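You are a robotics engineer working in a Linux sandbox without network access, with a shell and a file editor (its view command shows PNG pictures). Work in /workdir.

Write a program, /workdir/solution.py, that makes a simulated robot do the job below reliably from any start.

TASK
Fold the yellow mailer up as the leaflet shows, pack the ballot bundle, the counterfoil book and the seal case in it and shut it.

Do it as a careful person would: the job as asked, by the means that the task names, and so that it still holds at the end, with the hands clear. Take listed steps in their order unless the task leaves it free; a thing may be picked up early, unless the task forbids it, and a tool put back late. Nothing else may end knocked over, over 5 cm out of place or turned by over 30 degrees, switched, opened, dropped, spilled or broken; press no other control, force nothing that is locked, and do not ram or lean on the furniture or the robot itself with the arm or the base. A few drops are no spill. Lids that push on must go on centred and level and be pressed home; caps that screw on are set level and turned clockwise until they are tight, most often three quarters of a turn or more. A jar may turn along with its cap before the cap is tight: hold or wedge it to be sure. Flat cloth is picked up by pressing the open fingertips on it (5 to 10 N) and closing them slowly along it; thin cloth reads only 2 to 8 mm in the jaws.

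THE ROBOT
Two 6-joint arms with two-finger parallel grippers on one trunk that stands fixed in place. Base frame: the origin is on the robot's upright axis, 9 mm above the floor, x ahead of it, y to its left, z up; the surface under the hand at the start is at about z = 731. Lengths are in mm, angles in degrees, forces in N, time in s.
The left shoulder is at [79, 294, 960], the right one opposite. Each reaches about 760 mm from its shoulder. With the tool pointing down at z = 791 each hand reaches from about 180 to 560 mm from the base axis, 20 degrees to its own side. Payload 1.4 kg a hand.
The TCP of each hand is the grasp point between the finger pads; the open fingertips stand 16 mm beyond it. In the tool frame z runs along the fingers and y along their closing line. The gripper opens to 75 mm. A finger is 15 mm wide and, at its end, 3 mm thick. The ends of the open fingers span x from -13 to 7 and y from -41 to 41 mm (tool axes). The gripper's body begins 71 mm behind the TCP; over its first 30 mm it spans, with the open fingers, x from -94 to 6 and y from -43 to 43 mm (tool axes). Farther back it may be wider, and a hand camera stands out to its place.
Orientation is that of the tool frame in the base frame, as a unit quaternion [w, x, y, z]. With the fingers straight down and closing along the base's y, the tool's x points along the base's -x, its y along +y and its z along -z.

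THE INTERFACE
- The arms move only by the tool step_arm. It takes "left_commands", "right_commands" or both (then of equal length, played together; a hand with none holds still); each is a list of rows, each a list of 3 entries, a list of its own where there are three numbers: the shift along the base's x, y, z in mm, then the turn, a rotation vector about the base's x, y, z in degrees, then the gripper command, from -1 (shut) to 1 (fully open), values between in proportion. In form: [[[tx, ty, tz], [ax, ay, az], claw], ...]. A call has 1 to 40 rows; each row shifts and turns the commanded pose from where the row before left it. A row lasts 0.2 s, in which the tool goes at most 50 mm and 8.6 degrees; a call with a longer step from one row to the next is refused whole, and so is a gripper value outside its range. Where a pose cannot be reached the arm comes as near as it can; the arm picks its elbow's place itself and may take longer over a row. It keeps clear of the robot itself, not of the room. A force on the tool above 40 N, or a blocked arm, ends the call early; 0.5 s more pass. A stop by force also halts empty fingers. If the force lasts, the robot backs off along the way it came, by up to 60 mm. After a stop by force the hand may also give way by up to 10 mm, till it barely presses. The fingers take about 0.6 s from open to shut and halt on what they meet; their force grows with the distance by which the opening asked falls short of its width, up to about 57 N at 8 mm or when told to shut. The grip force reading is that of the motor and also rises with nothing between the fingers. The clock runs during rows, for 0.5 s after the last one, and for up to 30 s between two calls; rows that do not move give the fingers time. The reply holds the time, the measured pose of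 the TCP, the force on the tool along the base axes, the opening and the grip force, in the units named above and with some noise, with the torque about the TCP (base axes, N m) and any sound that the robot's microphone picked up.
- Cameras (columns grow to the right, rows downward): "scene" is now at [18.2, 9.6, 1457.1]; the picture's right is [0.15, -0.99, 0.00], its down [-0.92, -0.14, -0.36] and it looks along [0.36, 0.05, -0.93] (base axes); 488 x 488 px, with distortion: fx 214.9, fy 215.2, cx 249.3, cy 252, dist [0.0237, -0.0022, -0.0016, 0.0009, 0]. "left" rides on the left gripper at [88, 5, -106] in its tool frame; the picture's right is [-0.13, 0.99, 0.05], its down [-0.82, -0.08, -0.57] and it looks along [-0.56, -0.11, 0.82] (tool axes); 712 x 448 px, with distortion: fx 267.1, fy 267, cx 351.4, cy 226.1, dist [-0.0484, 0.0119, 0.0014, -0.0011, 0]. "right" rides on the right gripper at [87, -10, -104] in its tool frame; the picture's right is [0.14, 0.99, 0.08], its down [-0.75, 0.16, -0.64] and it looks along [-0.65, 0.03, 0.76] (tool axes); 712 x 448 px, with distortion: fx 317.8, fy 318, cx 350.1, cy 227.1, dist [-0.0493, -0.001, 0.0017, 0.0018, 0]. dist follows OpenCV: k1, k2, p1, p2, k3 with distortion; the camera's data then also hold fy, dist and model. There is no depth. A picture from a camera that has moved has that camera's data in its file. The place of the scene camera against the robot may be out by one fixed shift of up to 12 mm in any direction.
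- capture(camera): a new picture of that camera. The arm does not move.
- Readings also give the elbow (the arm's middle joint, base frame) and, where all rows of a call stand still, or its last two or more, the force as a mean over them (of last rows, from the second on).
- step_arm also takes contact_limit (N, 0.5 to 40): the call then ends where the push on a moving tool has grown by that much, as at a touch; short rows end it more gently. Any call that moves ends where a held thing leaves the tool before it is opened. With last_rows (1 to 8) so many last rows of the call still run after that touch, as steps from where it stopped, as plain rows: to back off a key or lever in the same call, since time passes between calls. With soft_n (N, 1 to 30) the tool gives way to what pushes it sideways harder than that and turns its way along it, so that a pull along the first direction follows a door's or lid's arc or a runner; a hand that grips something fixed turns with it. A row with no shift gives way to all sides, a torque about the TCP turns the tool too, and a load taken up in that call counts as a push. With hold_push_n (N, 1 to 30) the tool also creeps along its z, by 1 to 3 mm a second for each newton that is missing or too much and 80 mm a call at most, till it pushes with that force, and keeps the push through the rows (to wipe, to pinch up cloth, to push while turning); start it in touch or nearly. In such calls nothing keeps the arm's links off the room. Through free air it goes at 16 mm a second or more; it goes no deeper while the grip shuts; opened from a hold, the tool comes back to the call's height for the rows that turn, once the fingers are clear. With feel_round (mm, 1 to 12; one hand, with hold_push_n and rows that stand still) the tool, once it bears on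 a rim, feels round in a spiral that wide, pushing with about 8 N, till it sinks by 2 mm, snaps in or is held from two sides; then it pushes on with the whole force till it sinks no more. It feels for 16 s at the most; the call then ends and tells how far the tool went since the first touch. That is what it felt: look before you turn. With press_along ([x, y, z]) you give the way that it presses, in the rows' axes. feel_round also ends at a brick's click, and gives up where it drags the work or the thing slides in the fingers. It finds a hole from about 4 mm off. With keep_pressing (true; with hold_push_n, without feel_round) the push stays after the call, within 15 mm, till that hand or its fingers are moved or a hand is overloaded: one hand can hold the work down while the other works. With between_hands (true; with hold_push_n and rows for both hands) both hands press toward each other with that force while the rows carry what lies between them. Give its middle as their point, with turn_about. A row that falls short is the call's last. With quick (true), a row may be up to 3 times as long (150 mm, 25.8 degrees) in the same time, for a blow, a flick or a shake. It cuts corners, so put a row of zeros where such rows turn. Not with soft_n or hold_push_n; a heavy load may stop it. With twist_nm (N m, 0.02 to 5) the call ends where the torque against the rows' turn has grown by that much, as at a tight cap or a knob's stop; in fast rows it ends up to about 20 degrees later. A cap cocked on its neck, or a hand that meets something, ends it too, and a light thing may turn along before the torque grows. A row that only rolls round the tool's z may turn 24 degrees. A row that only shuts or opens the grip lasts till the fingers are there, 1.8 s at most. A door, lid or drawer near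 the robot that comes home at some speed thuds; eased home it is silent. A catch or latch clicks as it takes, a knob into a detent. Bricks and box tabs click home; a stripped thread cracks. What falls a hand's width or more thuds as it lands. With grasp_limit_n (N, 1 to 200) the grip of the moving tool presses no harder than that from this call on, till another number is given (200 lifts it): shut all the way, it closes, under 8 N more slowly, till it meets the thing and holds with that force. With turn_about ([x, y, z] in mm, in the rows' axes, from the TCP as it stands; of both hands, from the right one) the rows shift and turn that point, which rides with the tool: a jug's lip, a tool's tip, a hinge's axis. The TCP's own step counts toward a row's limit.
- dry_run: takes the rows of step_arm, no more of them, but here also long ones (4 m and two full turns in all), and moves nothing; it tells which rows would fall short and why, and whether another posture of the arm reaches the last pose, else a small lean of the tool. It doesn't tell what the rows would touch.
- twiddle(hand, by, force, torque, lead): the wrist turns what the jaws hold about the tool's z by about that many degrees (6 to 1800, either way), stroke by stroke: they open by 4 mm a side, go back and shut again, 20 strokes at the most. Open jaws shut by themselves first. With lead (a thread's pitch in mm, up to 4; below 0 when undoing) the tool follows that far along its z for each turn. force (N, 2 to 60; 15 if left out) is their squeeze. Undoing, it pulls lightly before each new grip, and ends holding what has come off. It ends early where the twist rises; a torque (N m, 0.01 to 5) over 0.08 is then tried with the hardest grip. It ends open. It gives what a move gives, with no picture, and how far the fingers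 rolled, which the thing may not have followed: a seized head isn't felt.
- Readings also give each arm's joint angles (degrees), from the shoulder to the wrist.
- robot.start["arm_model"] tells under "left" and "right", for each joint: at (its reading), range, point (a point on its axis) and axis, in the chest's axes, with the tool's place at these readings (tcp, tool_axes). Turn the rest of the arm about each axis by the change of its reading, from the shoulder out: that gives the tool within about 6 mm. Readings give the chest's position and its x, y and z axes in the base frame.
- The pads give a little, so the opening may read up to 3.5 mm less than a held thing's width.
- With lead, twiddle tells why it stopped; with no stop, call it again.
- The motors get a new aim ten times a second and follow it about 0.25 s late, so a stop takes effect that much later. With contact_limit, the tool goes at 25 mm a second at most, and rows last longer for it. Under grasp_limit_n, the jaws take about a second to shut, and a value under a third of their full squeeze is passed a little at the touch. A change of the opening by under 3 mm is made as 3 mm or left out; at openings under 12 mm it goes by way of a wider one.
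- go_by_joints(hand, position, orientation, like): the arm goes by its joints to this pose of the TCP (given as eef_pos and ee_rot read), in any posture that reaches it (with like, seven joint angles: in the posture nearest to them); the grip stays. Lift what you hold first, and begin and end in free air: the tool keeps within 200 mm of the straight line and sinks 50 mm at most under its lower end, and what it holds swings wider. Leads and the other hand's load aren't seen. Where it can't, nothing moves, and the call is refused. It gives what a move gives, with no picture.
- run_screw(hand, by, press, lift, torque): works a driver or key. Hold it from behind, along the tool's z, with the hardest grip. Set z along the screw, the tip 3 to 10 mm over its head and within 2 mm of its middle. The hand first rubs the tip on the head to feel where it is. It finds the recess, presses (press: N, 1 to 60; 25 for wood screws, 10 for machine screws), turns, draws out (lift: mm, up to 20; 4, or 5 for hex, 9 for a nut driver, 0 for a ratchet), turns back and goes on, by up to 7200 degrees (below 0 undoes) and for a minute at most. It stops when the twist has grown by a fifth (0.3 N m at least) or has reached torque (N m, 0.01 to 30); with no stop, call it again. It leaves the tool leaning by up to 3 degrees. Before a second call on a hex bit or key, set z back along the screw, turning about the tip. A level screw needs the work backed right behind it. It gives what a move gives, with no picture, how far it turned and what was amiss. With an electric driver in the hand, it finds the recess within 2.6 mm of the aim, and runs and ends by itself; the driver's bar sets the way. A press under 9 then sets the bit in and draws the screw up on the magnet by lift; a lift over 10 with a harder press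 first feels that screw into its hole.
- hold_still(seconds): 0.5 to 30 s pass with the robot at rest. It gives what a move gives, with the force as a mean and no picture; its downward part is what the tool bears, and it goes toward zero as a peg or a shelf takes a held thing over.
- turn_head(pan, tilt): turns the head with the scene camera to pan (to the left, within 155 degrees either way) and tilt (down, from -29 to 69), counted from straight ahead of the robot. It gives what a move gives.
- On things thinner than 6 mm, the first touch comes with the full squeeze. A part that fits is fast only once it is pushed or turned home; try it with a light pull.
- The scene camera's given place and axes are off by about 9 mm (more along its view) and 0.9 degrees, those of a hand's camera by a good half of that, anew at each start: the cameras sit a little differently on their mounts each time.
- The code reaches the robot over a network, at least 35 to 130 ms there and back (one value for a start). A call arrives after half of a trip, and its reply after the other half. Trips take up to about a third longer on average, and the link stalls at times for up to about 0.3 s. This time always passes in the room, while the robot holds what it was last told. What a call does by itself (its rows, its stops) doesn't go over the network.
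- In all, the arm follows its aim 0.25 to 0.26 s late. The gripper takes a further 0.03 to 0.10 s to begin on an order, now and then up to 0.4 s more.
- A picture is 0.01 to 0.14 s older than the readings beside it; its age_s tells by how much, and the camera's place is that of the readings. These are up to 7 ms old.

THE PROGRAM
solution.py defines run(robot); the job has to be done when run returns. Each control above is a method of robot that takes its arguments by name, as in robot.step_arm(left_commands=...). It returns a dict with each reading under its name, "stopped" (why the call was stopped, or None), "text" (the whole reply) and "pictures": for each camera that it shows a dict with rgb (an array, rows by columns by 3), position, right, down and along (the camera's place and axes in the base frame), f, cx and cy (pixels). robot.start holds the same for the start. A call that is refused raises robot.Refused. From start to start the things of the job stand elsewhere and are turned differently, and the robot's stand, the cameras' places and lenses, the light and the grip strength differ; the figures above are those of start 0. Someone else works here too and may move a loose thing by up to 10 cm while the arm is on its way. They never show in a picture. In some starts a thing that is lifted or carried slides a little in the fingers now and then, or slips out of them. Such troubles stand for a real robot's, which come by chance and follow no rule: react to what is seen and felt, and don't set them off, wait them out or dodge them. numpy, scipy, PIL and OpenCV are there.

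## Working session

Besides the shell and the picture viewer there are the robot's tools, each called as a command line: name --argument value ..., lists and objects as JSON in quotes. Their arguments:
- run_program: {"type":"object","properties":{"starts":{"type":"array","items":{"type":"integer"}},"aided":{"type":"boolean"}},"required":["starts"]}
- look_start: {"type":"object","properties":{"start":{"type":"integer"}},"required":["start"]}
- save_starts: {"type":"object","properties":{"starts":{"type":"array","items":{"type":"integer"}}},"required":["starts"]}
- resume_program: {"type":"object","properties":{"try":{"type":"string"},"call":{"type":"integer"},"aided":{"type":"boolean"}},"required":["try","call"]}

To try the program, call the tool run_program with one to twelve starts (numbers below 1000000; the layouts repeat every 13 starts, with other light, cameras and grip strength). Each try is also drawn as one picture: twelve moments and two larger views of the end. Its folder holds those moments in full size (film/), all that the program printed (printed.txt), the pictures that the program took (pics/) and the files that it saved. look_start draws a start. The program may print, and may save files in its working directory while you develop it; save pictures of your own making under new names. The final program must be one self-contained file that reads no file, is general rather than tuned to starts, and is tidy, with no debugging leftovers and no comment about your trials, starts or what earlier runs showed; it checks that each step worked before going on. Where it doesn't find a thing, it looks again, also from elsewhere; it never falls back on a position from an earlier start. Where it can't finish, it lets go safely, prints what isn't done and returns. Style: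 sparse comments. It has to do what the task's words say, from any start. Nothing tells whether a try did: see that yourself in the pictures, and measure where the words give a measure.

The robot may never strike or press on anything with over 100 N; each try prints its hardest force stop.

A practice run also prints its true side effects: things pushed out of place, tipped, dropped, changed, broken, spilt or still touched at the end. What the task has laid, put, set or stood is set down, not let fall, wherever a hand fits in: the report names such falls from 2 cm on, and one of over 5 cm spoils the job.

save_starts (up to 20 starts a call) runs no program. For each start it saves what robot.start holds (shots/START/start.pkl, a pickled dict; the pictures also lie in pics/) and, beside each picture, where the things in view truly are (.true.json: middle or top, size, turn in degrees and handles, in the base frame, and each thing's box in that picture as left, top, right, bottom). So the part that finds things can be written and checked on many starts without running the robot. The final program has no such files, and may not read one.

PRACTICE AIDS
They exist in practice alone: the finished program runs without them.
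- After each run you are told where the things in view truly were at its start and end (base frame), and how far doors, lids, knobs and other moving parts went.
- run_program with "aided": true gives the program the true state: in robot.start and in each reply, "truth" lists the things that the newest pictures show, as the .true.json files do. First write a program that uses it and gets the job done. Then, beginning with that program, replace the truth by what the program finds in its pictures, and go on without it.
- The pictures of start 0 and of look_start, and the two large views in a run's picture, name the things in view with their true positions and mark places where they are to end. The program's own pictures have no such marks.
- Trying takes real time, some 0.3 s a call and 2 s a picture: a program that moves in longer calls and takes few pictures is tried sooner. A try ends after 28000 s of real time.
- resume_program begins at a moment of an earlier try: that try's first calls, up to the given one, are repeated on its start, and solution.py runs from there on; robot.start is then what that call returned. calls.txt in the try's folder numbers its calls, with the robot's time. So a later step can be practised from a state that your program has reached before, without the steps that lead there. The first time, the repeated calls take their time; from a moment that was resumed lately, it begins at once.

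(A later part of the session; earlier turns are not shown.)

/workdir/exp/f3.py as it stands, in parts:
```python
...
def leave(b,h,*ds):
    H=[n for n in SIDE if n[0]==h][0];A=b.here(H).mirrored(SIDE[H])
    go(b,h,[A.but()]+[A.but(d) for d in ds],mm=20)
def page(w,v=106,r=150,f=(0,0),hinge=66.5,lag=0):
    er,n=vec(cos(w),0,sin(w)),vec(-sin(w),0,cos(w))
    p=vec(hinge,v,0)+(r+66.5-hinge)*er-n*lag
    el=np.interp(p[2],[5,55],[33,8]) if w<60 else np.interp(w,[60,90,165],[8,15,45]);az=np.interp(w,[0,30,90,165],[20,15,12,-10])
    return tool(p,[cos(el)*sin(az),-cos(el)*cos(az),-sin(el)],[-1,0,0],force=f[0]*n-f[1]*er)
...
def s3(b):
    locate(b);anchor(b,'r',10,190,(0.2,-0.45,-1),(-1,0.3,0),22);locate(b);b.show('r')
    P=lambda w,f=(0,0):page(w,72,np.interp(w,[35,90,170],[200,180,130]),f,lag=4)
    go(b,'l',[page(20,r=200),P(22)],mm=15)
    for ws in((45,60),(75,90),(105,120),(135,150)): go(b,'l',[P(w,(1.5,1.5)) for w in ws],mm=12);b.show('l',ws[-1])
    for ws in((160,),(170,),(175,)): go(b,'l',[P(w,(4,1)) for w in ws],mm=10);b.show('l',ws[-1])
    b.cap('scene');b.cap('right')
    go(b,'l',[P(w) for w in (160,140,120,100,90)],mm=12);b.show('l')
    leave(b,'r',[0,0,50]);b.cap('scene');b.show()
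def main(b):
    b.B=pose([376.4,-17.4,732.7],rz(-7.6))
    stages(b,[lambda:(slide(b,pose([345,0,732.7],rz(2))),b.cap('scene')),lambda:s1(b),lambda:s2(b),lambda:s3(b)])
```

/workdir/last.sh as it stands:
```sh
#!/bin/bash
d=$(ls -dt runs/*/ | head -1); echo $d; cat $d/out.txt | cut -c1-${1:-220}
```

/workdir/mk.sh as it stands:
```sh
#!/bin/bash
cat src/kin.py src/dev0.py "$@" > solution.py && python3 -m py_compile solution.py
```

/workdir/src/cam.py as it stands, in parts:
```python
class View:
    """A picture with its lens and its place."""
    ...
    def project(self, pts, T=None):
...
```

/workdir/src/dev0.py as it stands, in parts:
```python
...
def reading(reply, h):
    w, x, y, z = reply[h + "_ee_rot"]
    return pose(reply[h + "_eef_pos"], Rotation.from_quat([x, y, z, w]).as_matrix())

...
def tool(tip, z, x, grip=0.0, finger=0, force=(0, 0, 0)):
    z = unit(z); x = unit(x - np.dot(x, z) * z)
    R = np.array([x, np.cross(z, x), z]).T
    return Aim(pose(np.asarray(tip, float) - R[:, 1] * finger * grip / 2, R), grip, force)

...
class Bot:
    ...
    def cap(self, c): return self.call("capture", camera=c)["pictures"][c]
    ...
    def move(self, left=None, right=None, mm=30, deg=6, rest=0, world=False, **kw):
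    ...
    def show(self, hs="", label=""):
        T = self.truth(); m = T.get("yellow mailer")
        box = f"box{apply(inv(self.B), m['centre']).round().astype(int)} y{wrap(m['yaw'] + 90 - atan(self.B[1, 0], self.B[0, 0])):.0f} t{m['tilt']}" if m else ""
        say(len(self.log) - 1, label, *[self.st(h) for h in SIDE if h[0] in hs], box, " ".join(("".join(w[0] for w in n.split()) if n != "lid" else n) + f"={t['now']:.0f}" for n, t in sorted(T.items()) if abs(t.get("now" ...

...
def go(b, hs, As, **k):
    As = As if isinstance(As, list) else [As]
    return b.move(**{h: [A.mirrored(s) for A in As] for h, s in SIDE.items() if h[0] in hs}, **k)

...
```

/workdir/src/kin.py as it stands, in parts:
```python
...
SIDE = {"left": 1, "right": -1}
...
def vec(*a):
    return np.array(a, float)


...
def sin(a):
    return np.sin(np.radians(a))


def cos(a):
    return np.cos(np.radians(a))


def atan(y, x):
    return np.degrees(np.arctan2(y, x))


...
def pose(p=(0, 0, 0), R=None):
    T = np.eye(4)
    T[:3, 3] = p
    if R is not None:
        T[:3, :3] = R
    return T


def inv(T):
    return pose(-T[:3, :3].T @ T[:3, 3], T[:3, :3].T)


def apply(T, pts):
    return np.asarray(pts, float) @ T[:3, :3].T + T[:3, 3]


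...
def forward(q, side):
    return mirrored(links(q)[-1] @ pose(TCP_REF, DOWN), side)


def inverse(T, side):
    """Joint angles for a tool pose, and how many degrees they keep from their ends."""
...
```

resume_program --try "030_start0" --call 16 --aided true

```text
start 0: the program ran to its end; ended at 106 s after 33 calls; force stops 0; side effects: none; picture: runs/033_start0/film.png
truly, at the start (base frame, mm): yellow mailer middle [376.0, -17.0, 733.0], turned -98.0 degrees; ballot bundle middle [529.0, 334.0, 739.0], turned 98.0 degrees; yellow mailer inside top [380.0, -18.0, 734.0], turned -98.0 degrees; counterfoil book middle [549.0, -268.0, 739.0], turned 46.0 degrees; seal case middle [283.0, 393.0, 739.0], turned 85.0 degrees; yellow mailer left inner wall middle [406.0, 205.0, 733.0], turned to 0.0 degrees (shut 90.0, open 0.0); yellow mailer left wall top middle [401.0, 166.0, 733.0], turned to 0.0 degrees (shut 90.0, open 0.0); yellow mailer left front ear middle [294.0, 130.0, 733.0], turned to -0.0 degrees (shut 90.0, open 0.0); yellow mailer left outer wall middle [396.0, 126.0, 733.0], turned to 0.0 degrees (shut 90.0, open 0.0); yellow mailer left back ear middle [495.0, 103.0, 733.0], turned to 0.0 degrees (shut 90.0, open 0.0); yellow mailer front wall middle [275.0, -4.0, 733.0], turned to 0.0 degrees (shut 90.0, open 0.0); yellow mailer right inner wall middle [347.0, -240.0, 733.0], turned to 0.0 degrees (shut 90.0, open 0.0); yellow mailer right wall top middle [352.0, -201.0, 733.0], turned to 0.0 degrees (shut 90.0, open 0.0); yellow mailer back wall middle [479.0, -31.0, 733.0], turned to 0.0 degrees (shut 90.0, open 0.0); yellow mailer left lid wing middle [596.0, 79.0, 733.0], turned to 0.0 degrees (shut 90.0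, open 0.0); yellow mailer right outer wall middle [357.0, -161.0, 733.0], turned to -0.0 degrees (shut 90.0, open 0.0)
truly, at the end (base frame, mm): yellow mailer middle [353.0, -4.0, 733.0], turned -94.0 degrees; ballot bundle middle [529.0, 334.0, 739.0], turned 98.0 degrees; yellow mailer inside top [357.0, -4.0, 734.0], turned -94.0 degrees; counterfoil book middle [549.0, -268.0, 739.0], turned 46.0 degrees; seal case middle [283.0, 393.0, 739.0], turned 85.0 degrees; yellow mailer right wall top middle [340.0, -188.0, 733.0], turned to -0.3 degrees (shut 90.0, open 0.0); yellow mailer left lid wing middle [408.0, 116.0, 865.0], turned to 16.6 degrees (shut 90.0, open 0.0); yellow mailer right inner wall middle [337.0, -227.0, 733.0], turned to 0.3 degrees (shut 90.0, open 0.0); yellow mailer right outer wall middle [343.0, -148.0, 733.0], turned to 0.0 degrees (shut 90.0, open 0.0); yellow mailer right back ear middle [415.0, -143.0, 768.0], turned to -1.9 degrees (shut 90.0, open 0.0); yellow mailer lid middle [407.0, -7.0, 867.0], turned to 25.5 degrees (shut 90.0, open 0.0); yellow mailer tuck flap middle [376.0, -5.0, 960.0], turned to -1.3 degrees (shut 90.0, open 0.0); yellow mailer right lid wing middle [398.0, -132.0, 867.0], turned to 1.3 degrees (shut 90.0, open 0.0); yellow mailer right front ear middle [244.0, -131.0, 742.0], turned to 0.0 degrees (shut 90.0, open 0.0); yellow mailer left back ear middle [434.0, 126.0, 768.0], turned to -1.9 degrees (shut 90.0, open 0.0); yellow mailer back wall middle [424.0, -9.0, 769.0], turned to 83.3 degrees (shut 90.0, open 0.0)
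truly, parts that move: yellow mailer left inner wall turns from 90 (shut) to 0 (open) degrees: 0 at the start, 0 to 0 on the way, 0 at the end; yellow mailer left wall top turns from 90 (shut) to 0 (open) degrees: 0 at the start, 0 to 0.1 on the way, 0.1 at the end; yellow mailer left front ear turns from 90 (shut) to 0 (open) degrees: -0 at the start, -0.6 to -0 on the way, -0.2 at the end; yellow mailer left outer wall turns from 90 (shut) to 0 (open) degrees: 0 at the start, -0.1 to 2 on the way, -0 at the end; yellow mailer left back ear turns from 90 (shut) to 0 (open) degrees: 0 at the start, -14.8 to 0 on the way, -1.9 at the end; yellow mailer front wall turns from 90 (shut) to 0 (open) degrees: 0 at the start, 0 to 65.1 on the way, 3.3 at the end; yellow mailer right inner wall turns from 90 (shut) to 0 (open) degrees: 0 at the start, 0 to 0.3 on the way, 0.3 at the end; yellow mailer right wall top turns from 90 (shut) to 0 (open) degrees: 0 at the start, -0.3 to 0.1 on the way, -0.3 at the end
```

```bash
cd /workdir && ./last.sh | tail -n +8
```

```text
27  l[217.8 111.2   0.5] e[ 1.3  5.2 -2.1] F[-4  2  1] r[ 0.6 -2.1  3.4] e[-4.4 -2.1  2.4] F[-2 -1 12] box[0 0 0] y0 t0 fw=21 llw=47
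28 30 l[198.3 109.2  70.3] e[ 1.9  3.2 -4.7] F[ 4  1 -3] box[0 0 0] y0 t0 bw=24 fw=21 llw=34 lid=8
29 60 l[143.8 109.  126.1] e[ 2.3  3.  -3.8] F[ 4  2 -3] box[0 0 0] y0 t0 bw=55 fw=21 llw=33 lid=8
30 88 l[ 75.5 106.7 150.6] e[3.7 0.7 0.7] F[ 2  2 -1] box[0 0 0] y0 t0 bw=86 fw=21 llw=31 lid=5
32  l[208.1 106.   51.9] e[ 0.6 -0.   0.6] F[-2  0  1] box[0 0 0] y0 t0 bw=29 fw=21 llw=23
33 == mark t=76 box[0 0 0] y0 t0 bw=29 fw=21 llw=23
-- 3
35  r[  -0.2 -194.7   -0.2] e[-10.2  -4.7  -1.2] F[-2 -4 22] box[0 0 0] y0 t0 bw=29 llw=23 rlw=1
37 60 l[158.8  68.5 157.8] e[-6.7 -3.5 -5.5] F[ 4  1 -1] box[0 0 3] y0 t1 bw=63 llw=23 lid=3 rlw=1 row=1
38 90 l[ 69.   72.3 172.7] e[-1.5  0.3 -7.3] F[ 2  1 -2] box[-1  0  2] y0 t1 bw=90 llw=23 lid=6 rlw=1 row=1
39 120 l[-11.6  73.1 137.7] e[-0.9  1.1 -4. ] F[ 0  0 -1] box[-1  0  0] y0 t0 bw=119 llw=23 lid=6 rlw=1
40 150 l[-52.9  71.3  75.4] e[ 2.  -0.7  0.6] F[1 0 3] box[-1  0  0] y0 t0 fw=21 llw=23 lid=21 rbe=-4 rlw=1
41 160 l[-59.8  71.3  48.6] e[ 0.4 -0.7 -1.7] F[ 1 -1  4] box[-1  0  0] y0 t0 fw=21 llw=23 lid=38 rbe=-7 rlw=1
42 170 l[-60.   71.2  31.4] e[ 0.9 -0.8  4.9] F[-2  3 10] box[-1  0  0] y0 t0 fw=9 lbe=-11 lfe=-1 llw=18 lid=50 rbe=-11 rlw=1
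43 175 l[-62.5  68.8  25.9] e[ 0.2 -3.2 10.6] F[-2  3 10] box[-1  0  0] y0 t0 fw=3 lbe=-14 llw=13 lid=51 rbe=-14 rlw=1
46  l[ 70.2  70.1 178.6] e[-0.3 -1.9 -1.4] F[-1  0  2] box[-1  0  0] y0 t0 bw=83 lbe=-2 llw=17 lid=26 rbe=-2 rlw=1 tf=-1
48  box[-1  0  0] y0 t0 bw=83 lbe=-2 llw=17 lid=26 rbe=-2 rlw=1 tf=-1
49 == mark t=106 box[-1  0  0] y0 t0 bw=83 lbe=-2 llw=17 lid=26 rbe=-2 rlw=1 tf=-1
wall 96
```

```bash
cd /workdir && python3 - <<'E'
s=open('exp/f3.py').read()
a=s.index('    P=lambda w,f');b=s.index('def main')
s=s[:a]+'''    P=lambda w,r,f=(0,0):page(w,65,r,f,lag=4)
    go(b,'l',[page(20,r=200),P(22,200)],mm=15)
    go(b,'l',[P(w,r,(1.5,1.5)) for w,r in((45,200),(60,195),(75,190),(90,175),(105,160),(120,140),(128,120))],mm=12);b.show('l')
    Q=lambda w,r,f:tool(vec(66.5+r*cos(w)+4*sin(w),50,r*sin(w)-4*cos(w)),[-0.05,-0.6,-1],[-1,0.3,0],force=[-f*.3,0,-f])
    go(b,'l',[Q(132,58,4)],mm=8);b.show('l')
    for w,f in((140,6),(145,8),(150,10),(155,12),(158,14)):
        go(b,'l',[Q(w,58,f)],mm=8);b.show('l',w)
    b.cap('scene');b.cap('right');b.show('l')
    go(b,'l',[Q(140,58,0),Q(125,65,0),P(110,90),P(90,100),P(75,100)],mm=12);b.show('l')
    leave(b,'r',[0,0,50]);b.cap('scene');b.show()
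'''+s[b:]
open('exp/f3.py','w').write(s)
E
./mk.sh exp/f3.py; python3 fake.py
```

```text
call 11 {'hands': 12}
call 18 {'right plate': 9}
call 24 {'right plate': 11}

time 102 calls 49
```

resume_program --try "033_start0" --call 33 --aided true

```text
start 0: the program ran to its end; ended at 107 s after 16 calls; force stops 0; side effects: returns lid is still touched; picture: runs/034_start0/film.png
truly, at the start (base frame, mm): yellow mailer middle [376.0, -17.0, 733.0], turned -98.0 degrees; ballot bundle middle [529.0, 334.0, 739.0], turned 98.0 degrees; yellow mailer inside top [380.0, -18.0, 734.0], turned -98.0 degrees; counterfoil book middle [549.0, -268.0, 739.0], turned 46.0 degrees; seal case middle [283.0, 393.0, 739.0], turned 85.0 degrees; yellow mailer left inner wall middle [406.0, 205.0, 733.0], turned to 0.0 degrees (shut 90.0, open 0.0); yellow mailer left wall top middle [401.0, 166.0, 733.0], turned to 0.0 degrees (shut 90.0, open 0.0); yellow mailer left front ear middle [294.0, 130.0, 733.0], turned to -0.0 degrees (shut 90.0, open 0.0); yellow mailer left outer wall middle [396.0, 126.0, 733.0], turned to 0.0 degrees (shut 90.0, open 0.0); yellow mailer left back ear middle [495.0, 103.0, 733.0], turned to 0.0 degrees (shut 90.0, open 0.0); yellow mailer front wall middle [275.0, -4.0, 733.0], turned to 0.0 degrees (shut 90.0, open 0.0); yellow mailer right inner wall middle [347.0, -240.0, 733.0], turned to 0.0 degrees (shut 90.0, open 0.0); yellow mailer right wall top middle [352.0, -201.0, 733.0], turned to 0.0 degrees (shut 90.0, open 0.0); yellow mailer back wall middle [479.0, -31.0, 733.0], turned to 0.0 degrees (shut 90.0, open 0.0); yellow mailer left lid wing middle [596.0, 79.0, 733.0], turned to 0.0 degrees (shut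 90.0, open 0.0); yellow mailer right outer wall middle [357.0, -161.0, 733.0], turned to -0.0 degrees (shut 90.0, open 0.0)
truly, at the end (base frame, mm): yellow mailer middle [354.0, -4.0, 733.0], turned -94.0 degrees; ballot bundle middle [529.0, 334.0, 739.0], turned 98.0 degrees; yellow mailer inside top [358.0, -4.0, 734.0], turned -94.0 degrees; counterfoil book middle [549.0, -268.0, 739.0], turned 46.0 degrees; seal case middle [283.0, 393.0, 739.0], turned 85.0 degrees; yellow mailer left lid wing middle [432.0, 113.0, 872.0], turned to 22.7 degrees (shut 90.0, open 0.0); yellow mailer right wall top middle [340.0, -189.0, 733.0], turned to -0.3 degrees (shut 90.0, open 0.0); yellow mailer right inner wall middle [337.0, -228.0, 733.0], turned to 0.3 degrees (shut 90.0, open 0.0); yellow mailer right outer wall middle [343.0, -149.0, 733.0], turned to 0.0 degrees (shut 90.0, open 0.0); yellow mailer lid middle [434.0, -10.0, 870.0], turned to 1.4 degrees (shut 90.0, open 0.0); yellow mailer left back ear middle [438.0, 125.0, 767.0], turned to -8.4 degrees (shut 90.0, open 0.0); yellow mailer right back ear middle [418.0, -144.0, 767.0], turned to -8.4 degrees (shut 90.0, open 0.0); yellow mailer back wall middle [424.0, -9.0, 769.0], turned to 83.7 degrees (shut 90.0, open 0.0); yellow mailer right lid wing middle [424.0, -134.0, 871.0], turned to 1.3 degrees (shut 90.0, open 0.0); yellow mailer right front ear middle [245.0, -132.0, 745.0], turned to 0.2 degrees (shut 90.0, open 0.0); yellow mailer left outer wall middle [364.0, 140.0, 733.0], turned to -0.0 degrees (shut 90.0, open 0.0)
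truly, parts that move: yellow mailer left inner wall turns from 90 (shut) to 0 (open) degrees: 0 at the start, 0 to 0 on the way, 0 at the end; yellow mailer left wall top turns from 90 (shut) to 0 (open) degrees: 0 at the start, 0 to 0.1 on the way, 0.1 at the end; yellow mailer left front ear turns from 90 (shut) to 0 (open) degrees: -0 at the start, -0 to -0 on the way, 0 at the end; yellow mailer left outer wall turns from 90 (shut) to 0 (open) degrees: 0 at the start, -0.1 to 2 on the way, -0 at the end; yellow mailer left back ear turns from 90 (shut) to 0 (open) degrees: 0 at the start, -22.3 to 0 on the way, -8.4 at the end; yellow mailer front wall turns from 90 (shut) to 0 (open) degrees: 0 at the start, 0 to 65.1 on the way, 20.7 at the end; yellow mailer right inner wall turns from 90 (shut) to 0 (open) degrees: 0 at the start, 0 to 0.3 on the way, 0.3 at the end; yellow mailer right wall top turns from 90 (shut) to 0 (open) degrees: 0 at the start, -0.3 to 0.1 on the way, -0.3 at the end
```

```bash
cd /workdir && ./last.sh
```

```text
runs/034_start0/
-- 3
35  r[  -1.3 -194.5   -0.3] e[-11.3  -4.5  -1.3] F[-2 -4 21] box[0 0 0] y0 t0 bw=29 llw=23 rlw=1
37  l[-2.7 64.1 93. ] e[ 1.6 -0.9 -4. ] F[1 1 1] box[0 0 0] y0 t0 bw=128 llw=23 lid=6 rlw=1
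38  l[22.  46.5 48.7] e[-8.7 -3.5  2.9] F[-3  2  6] box[0 0 0] y0 t0 bw=136 lbe=-1 llw=23 lid=2 rbe=-1 rlw=1
39 140 l[19.1 46.4 46.5] e[-5.5 -3.6  6.2] F[3 0 8] box[0 0 0] y0 t0 bw=139 lbe=-4 llw=23 lid=2 rbe=-4 rlw=1
40 145 l[16.7 46.3 44. ] e[-4.6 -3.7  7.4] F[ 3  0 10] box[0 0 0] y0 t0 bw=141 lbe=-8 llw=23 lid=2 rbe=-8 rlw=1
41 150 l[14.7 45.2 41.7] e[-3.6 -4.8  9.3] F[ 3  0 10] box[0 0 0] y0 t0 bw=143 lbe=-14 llw=23 lid=2 rbe=-14 rlw=1
42 155 l[13.4 41.9 39.6] e[-2.2 -8.1 11.5] F[ 2  0 12] box[0 0 0] y0 t0 bw=145 lbe=-18 llw=23 lid=2 rbe=-18 rlw=1
43 158 l[12.1 42.1 38. ] e[-2.1 -7.9 12.5] F[ 2  0 13] box[0 0 0] y0 t0 bw=146 lbe=-22 llw=23 lid=2 rbe=-22 rlw=1
45  l[12.1 42.1 38. ] e[-2.1 -7.9 12.5] F[ 2  0 13] box[0 0 0] y0 t0 bw=147 lbe=-22 llw=23 lid=2 rbe=-22 rlw=1
46  l[95.7 63.3 95. ] e[-0.5 -1.7 -0.5] F[-2  0  2] box[0 0 0] y0 t0 bw=84 lbe=-8 llw=23 lid=1 rbe=-8
48  box[0 0 0] y0 t0 bw=84 lbe=-8 llw=23 lid=1 rbe=-8 rlw=1
49 == mark t=107 box[0 0 0] y0 t0 bw=84 lbe=-8 llw=23 lid=1 rbe=-8 rlw=1
wall 41
```

```bash
cd /workdir && cat src/cam.py && cat > exp/h1.py <<'E'
def main(b):
    b.B=pose([0,0,732.7])
    L=tool([400,120,130],[0.45,-0.85,-0.35],[-1,0,0],75)
    R=lambda x,g,z=(0,0,-1):tool([400,-60,60],z,x,g)
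    b.move(left=L,right=R([-1,0,0],0));b.cap('left')
    b.move(right=R([-0.1,-1,0],0));b.cap('left')
    b.move(right=R([-0.1,-1,0],75),rest=3);b.cap('left')
    b.move(right=R([-0.1,-1,0],35),rest=3);b.cap('left')
E
./mk.sh exp/h1.py; python3 fake.py
```

```text
class View:
    """A picture with its lens and its place."""

    def __init__(self, pic):
        self.rgb = np.ascontiguousarray(pic["rgb"])
        self.f = vec(pic["f"], pic.get("fy", pic["f"]))
        self.c = vec(pic["cx"], pic["cy"])
        self.dist = np.array(pic.get("dist", np.zeros(5)), float)
        u, _, vt = np.linalg.svd(np.array([pic["right"], pic["down"], pic["along"]], float).T)
        self.T = pose(pic["position"], u @ vt)

    def project(self, pts, T=None):
        p = apply(inv(self.T if T is None else T), pts)
        z = np.maximum(p[..., 2], 1.0)
        x, y = p[..., 0] / z, p[..., 1] / z
        r = np.minimum(x * x + y * y, 3.5)
        k1, k2, p1, p2, k3 = self.dist
        return np.stack([x * k + 2 * p1 * x * y + p2 * (r + 2 * x * x),
                         y * k + p1 * (r + 2 * y * y) + 2 * p2 * x * y], -1) * self.f + self.c

    def rays(self, px):
        K = np.array([[self.f[0], 0, self.c[0]], [0, self.f[1], self.c[1]], [0, 0, 1]])
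        n = cv2.undistortPoints(np.asarray(px, float).reshape(-1, 1, 2), K, self.dist).reshape(-1, 2)
        return np.c_[n, np.ones(len(n))] @ self.T[:3, :3].T

    def on_plane(self, px, z):
        d = self.rays(px)
        return self.T[:3, 3] + d * ((z - self.T[2, 3]) / d[:, 2:])

time 10 calls 8
```

run_program --starts '[13]' --aided true

```text
start 13: the program ran to its end; ended at 11 s after 8 calls; force stops 0; side effects: none; picture: runs/035_start13/film.png
truly, at the start (base frame, mm): yellow mailer middle [376.0, -17.0, 749.0], turned -98.0 degrees; ballot bundle middle [529.0, 334.0, 756.0], turned 98.0 degrees; yellow mailer inside top [380.0, -18.0, 751.0], turned -98.0 degrees; counterfoil book middle [549.0, -268.0, 756.0], turned 46.0 degrees; seal case middle [283.0, 393.0, 756.0], turned 85.0 degrees; yellow mailer left inner wall middle [406.0, 205.0, 749.0], turned to 0.0 degrees (shut 90.0, open 0.0); yellow mailer left wall top middle [401.0, 166.0, 749.0], turned to 0.0 degrees (shut 90.0, open 0.0); yellow mailer left front ear middle [294.0, 130.0, 749.0], turned to -0.0 degrees (shut 90.0, open 0.0); yellow mailer left outer wall middle [396.0, 126.0, 749.0], turned to 0.0 degrees (shut 90.0, open 0.0); yellow mailer right front ear middle [258.0, -138.0, 749.0], turned to -0.0 degrees (shut 90.0, open 0.0); yellow mailer front wall middle [275.0, -4.0, 749.0], turned to 0.0 degrees (shut 90.0, open 0.0); yellow mailer right outer wall middle [357.0, -161.0, 749.0], turned to -0.0 degrees (shut 90.0, open 0.0); yellow mailer right wall top middle [352.0, -201.0, 749.0], turned to 0.0 degrees (shut 90.0, open 0.0); yellow mailer left back ear middle [495.0, 103.0, 749.0], turned to 0.0 degrees (shut 90.0, open 0.0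); yellow mailer right inner wall middle [347.0, -240.0, 749.0], turned to 0.0 degrees (shut 90.0, open 0.0); yellow mailer right back ear middle [459.0, -165.0, 749.0], turned to -0.0 degrees (shut 90.0, open 0.0)
truly, at the end (base frame, mm): yellow mailer middle [376.0, -17.0, 749.0], turned -98.0 degrees; ballot bundle middle [529.0, 334.0, 756.0], turned 98.0 degrees; yellow mailer inside top [380.0, -18.0, 751.0], turned -98.0 degrees; counterfoil book middle [549.0, -268.0, 756.0], turned 46.0 degrees; seal case middle [283.0, 393.0, 756.0], turned 85.0 degrees; yellow mailer back wall middle [479.0, -31.0, 749.0], turned to 0.0 degrees (shut 90.0, open 0.0); yellow mailer left outer wall middle [396.0, 126.0, 749.0], turned to 0.0 degrees (shut 90.0, open 0.0); yellow mailer right outer wall middle [357.0, -161.0, 749.0], turned to -0.0 degrees (shut 90.0, open 0.0); yellow mailer left wall top middle [401.0, 166.0, 749.0], turned to 0.0 degrees (shut 90.0, open 0.0); yellow mailer right back ear middle [459.0, -165.0, 749.0], turned to -0.0 degrees (shut 90.0, open 0.0); yellow mailer left inner wall middle [406.0, 205.0, 749.0], turned to 0.0 degrees (shut 90.0, open 0.0); yellow mailer front wall middle [275.0, -4.0, 749.0], turned to 0.0 degrees (shut 90.0, open 0.0); yellow mailer left front ear middle [294.0, 130.0, 749.0], turned to -0.0 degrees (shut 90.0, open 0.0); yellow mailer right wall top middle [352.0, -201.0, 749.0], turned to 0.0 degrees (shut 90.0, open 0.0); yellow mailer left back ear middle [495.0, 103.0, 749.0], turned to 0.0 degrees (shut 90.0, open 0.0); yellow mailer right front ear middle [258.0, -138.0, 749.0], turned to -0.0 degrees (shut 90.0, open 0.0)
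truly, parts that move: yellow mailer left inner wall turns from 90 (shut) to 0 (open) degrees: 0 at the start, 0 to 0 on the way, 0 at the end; yellow mailer left wall top turns from 90 (shut) to 0 (open) degrees: 0 at the start, 0 to 0 on the way, 0 at the end; yellow mailer left front ear turns from 90 (shut) to 0 (open) degrees: -0 at the start, -0 to -0 on the way, -0 at the end; yellow mailer left outer wall turns from 90 (shut) to 0 (open) degrees: 0 at the start, 0 to 0 on the way, 0 at the end; yellow mailer right front ear turns from 90 (shut) to 0 (open) degrees: -0 at the start, -0 to -0 on the way, -0 at the end; yellow mailer front wall turns from 90 (shut) to 0 (open) degrees: 0 at the start, 0 to 0 on the way, 0 at the end; yellow mailer right outer wall turns from 90 (shut) to 0 (open) degrees: -0 at the start, -0 to -0 on the way, -0 at the end; yellow mailer right wall top turns from 90 (shut) to 0 (open) degrees: 0 at the start, 0 to 0 on the way, 0 at the end
```

```bash
cd /workdir && cat > tmp/hand.py <<'E'
exec(open('src/kin.py').read());exec(open('src/cam.py').read());exec(open('src/dev0.py').read())
log=pickle.load(open('runs/035_start13/log.pkl','rb'))
off={"left": vec(0.34, 0.48, 0.13, -0.7, 1.58, 0.8), "right": vec(-0.33, 1.4, -1.73, 1.8, 1.74, 1.8)}
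out=[]
for i,e in enumerate([e for e in log if e['call']=='capture']):
    V=View(e['reply']['pictures']['left']);T={h:forward(inverse(reading(e['last'],h),s)[0]+off[h],s) for h,s in SIDE.items()}
    C=T['left']@inv(reading(e['last'],'left'))@V.T
    w=130 if i==0 else 80;k=1.8
    a,z=np.meshgrid(np.arange(-w,w,1/k),np.arange(-280,30,1/k))
    P=np.stack([a,0*a,z],-1) if i==0 else np.stack([0*a-2,a,z],-1)
    px=V.project(apply(T['right'],P),C).astype(np.float32)
    im=cv2.remap(V.rgb,px[...,0],px[...,1],cv2.INTER_CUBIC);im=((im/255.)**.5*255).astype(np.uint8)
    for g in range(-100,101,50): cv2.line(im,(int((g+w)*k),0),(int((g+w)*k),999),(0,255,255) if g==0 else (0,120,120),1)
    for g in range(-250,1,50): cv2.line(im,(0,int((g+280)*k)),(999,int((g+280)*k)),(0,120,120),1)
    out.append(im)
cv2.imwrite('tmp/a.png',np.hstack(out)[...,::-1])
E
python3 tmp/hand.py
```

```text
(no output)
```

View /workdir/tmp/a.png

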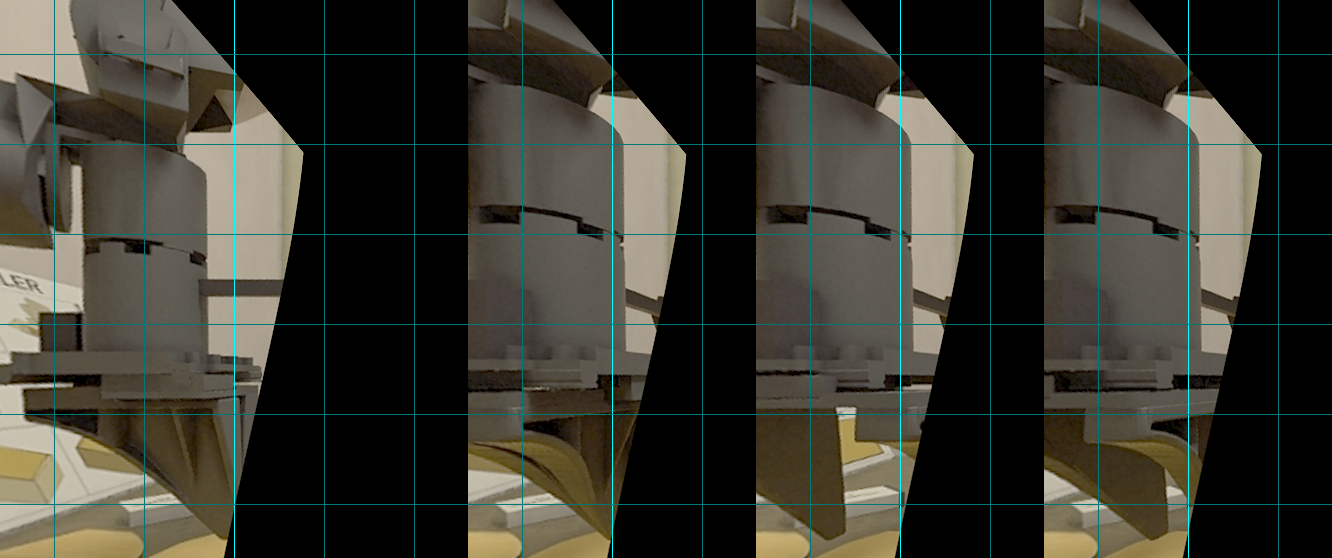

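```bash
cd /workdir && cat > exp/h1.py <<'E'
def main(b):
    b.B=pose([0,0,749])
    L=tool([330,110,90],[0.1,-0.93,-0.25],[-1,0,0],75)
    c=apply(L.T,[88,0,-122]);p=vec(420,-30,70);a=atan(*(p-c)[1::-1])
    R=lambda x,g:tool(p,[0,0,-1],[cos(a+x),sin(a+x),0],g)
    b.move(left=L,right=R(-90,0));b.cap('left')
    b.move(right=R(-180,0));b.cap('left')
    b.move(right=R(-180,75),rest=3);b.cap('left')
    b.move(right=R(-180,35),rest=3);b.cap('left')
E
./mk.sh exp/h1.py; python3 fake.py
```

```text
time 11 calls 8
```

run_program --starts '[13]'

```text
start 13: the program ran to its end; ended at 11 s after 8 calls; force stops 0; side effects: none; picture: runs/036_start13/film.png
truly, at the start (base frame, mm): yellow mailer middle [376.0, -17.0, 749.0], turned -98.0 degrees; ballot bundle middle [529.0, 334.0, 756.0], turned 98.0 degrees; yellow mailer inside top [380.0, -18.0, 751.0], turned -98.0 degrees; counterfoil book middle [549.0, -268.0, 756.0], turned 46.0 degrees; seal case middle [283.0, 393.0, 756.0], turned 85.0 degrees; yellow mailer left inner wall middle [406.0, 205.0, 749.0], turned to 0.0 degrees (shut 90.0, open 0.0); yellow mailer left wall top middle [401.0, 166.0, 749.0], turned to 0.0 degrees (shut 90.0, open 0.0); yellow mailer left front ear middle [294.0, 130.0, 749.0], turned to -0.0 degrees (shut 90.0, open 0.0); yellow mailer left outer wall middle [396.0, 126.0, 749.0], turned to 0.0 degrees (shut 90.0, open 0.0); yellow mailer right front ear middle [258.0, -138.0, 749.0], turned to -0.0 degrees (shut 90.0, open 0.0); yellow mailer front wall middle [275.0, -4.0, 749.0], turned to 0.0 degrees (shut 90.0, open 0.0); yellow mailer right outer wall middle [357.0, -161.0, 749.0], turned to -0.0 degrees (shut 90.0, open 0.0); yellow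 mailer right wall top middle [352.0, -201.0, 749.0], turned to 0.0 degrees (shut 90.0, open 0.0); yellow mailer left back ear middle [495.0, 103.0, 749.0], turned to 0.0 degrees (shut 90.0, open 0.0); yellow mailer right inner wall middle [347.0, -240.0, 749.0], turned to 0.0 degrees (shut 90.0, open 0.0); yellow mailer right back ear middle [459.0, -165.0, 749.0], turned to -0.0 degrees (shut 90.0, open 0.0)
truly, at the end (base frame, mm): yellow mailer middle [376.0, -17.0, 749.0], turned -98.0 degrees; ballot bundle middle [529.0, 334.0, 756.0], turned 98.0 degrees; yellow mailer inside top [380.0, -18.0, 751.0], turned -98.0 degrees; counterfoil book middle [549.0, -268.0, 756.0], turned 46.0 degrees; seal case middle [283.0, 393.0, 756.0], turned 85.0 degrees; yellow mailer left front ear middle [294.0, 130.0, 749.0], turned to -0.0 degrees (shut 90.0, open 0.0); yellow mailer back wall middle [479.0, -31.0, 749.0], turned to 0.0 degrees (shut 90.0, open 0.0); yellow mailer left outer wall middle [396.0, 126.0, 749.0], turned to 0.0 degrees (shut 90.0, open 0.0); yellow mailer left wall top middle [401.0, 166.0, 749.0], turned to 0.0 degrees (shut 90.0, open 0.0); yellow mailer left inner wall middle [406.0, 205.0, 749.0], turned to 0.0 degrees (shut 90.0, open 0.0); yellow mailer right back ear middle [459.0, -165.0, 749.0], turned to -0.0 degrees (shut 90.0, open 0.0); yellow mailer front wall middle [275.0, -4.0, 749.0], turned to 0.0 degrees (shut 90.0, open 0.0); yellow mailer right outer wall middle [357.0, -161.0, 749.0], turned to -0.0 degrees (shut 90.0, open 0.0); yellow mailer left back ear middle [495.0, 103.0, 749.0], turned to 0.0 degrees (shut 90.0, open 0.0); yellow mailer lid middle [579.0, -44.0, 749.0], turned to -0.0 degrees (shut 90.0, open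 0.0); yellow mailer right wall top middle [352.0, -201.0, 749.0], turned to 0.0 degrees (shut 90.0, open 0.0)
truly, parts that move: yellow mailer left inner wall turns from 90 (shut) to 0 (open) degrees: 0 at the start, 0 to 0 on the way, 0 at the end; yellow mailer left wall top turns from 90 (shut) to 0 (open) degrees: 0 at the start, 0 to 0 on the way, 0 at the end; yellow mailer left front ear turns from 90 (shut) to 0 (open) degrees: -0 at the start, -0 to -0 on the way, -0 at the end; yellow mailer left outer wall turns from 90 (shut) to 0 (open) degrees: 0 at the start, 0 to 0 on the way, 0 at the end; yellow mailer right front ear turns from 90 (shut) to 0 (open) degrees: -0 at the start, -0 to -0 on the way, -0 at the end; yellow mailer front wall turns from 90 (shut) to 0 (open) degrees: 0 at the start, 0 to 0 on the way, 0 at the end; yellow mailer right outer wall turns from 90 (shut) to 0 (open) degrees: -0 at the start, -0 to -0 on the way, -0 at the end; yellow mailer right wall top turns from 90 (shut) to 0 (open) degrees: 0 at the start, 0 to 0 on the way, 0 at the end
```

```bash
cd /workdir && sed -i 's/035_start13/036_start13/' tmp/hand.py && python3 tmp/hand.py
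```

```text
(no output)
```

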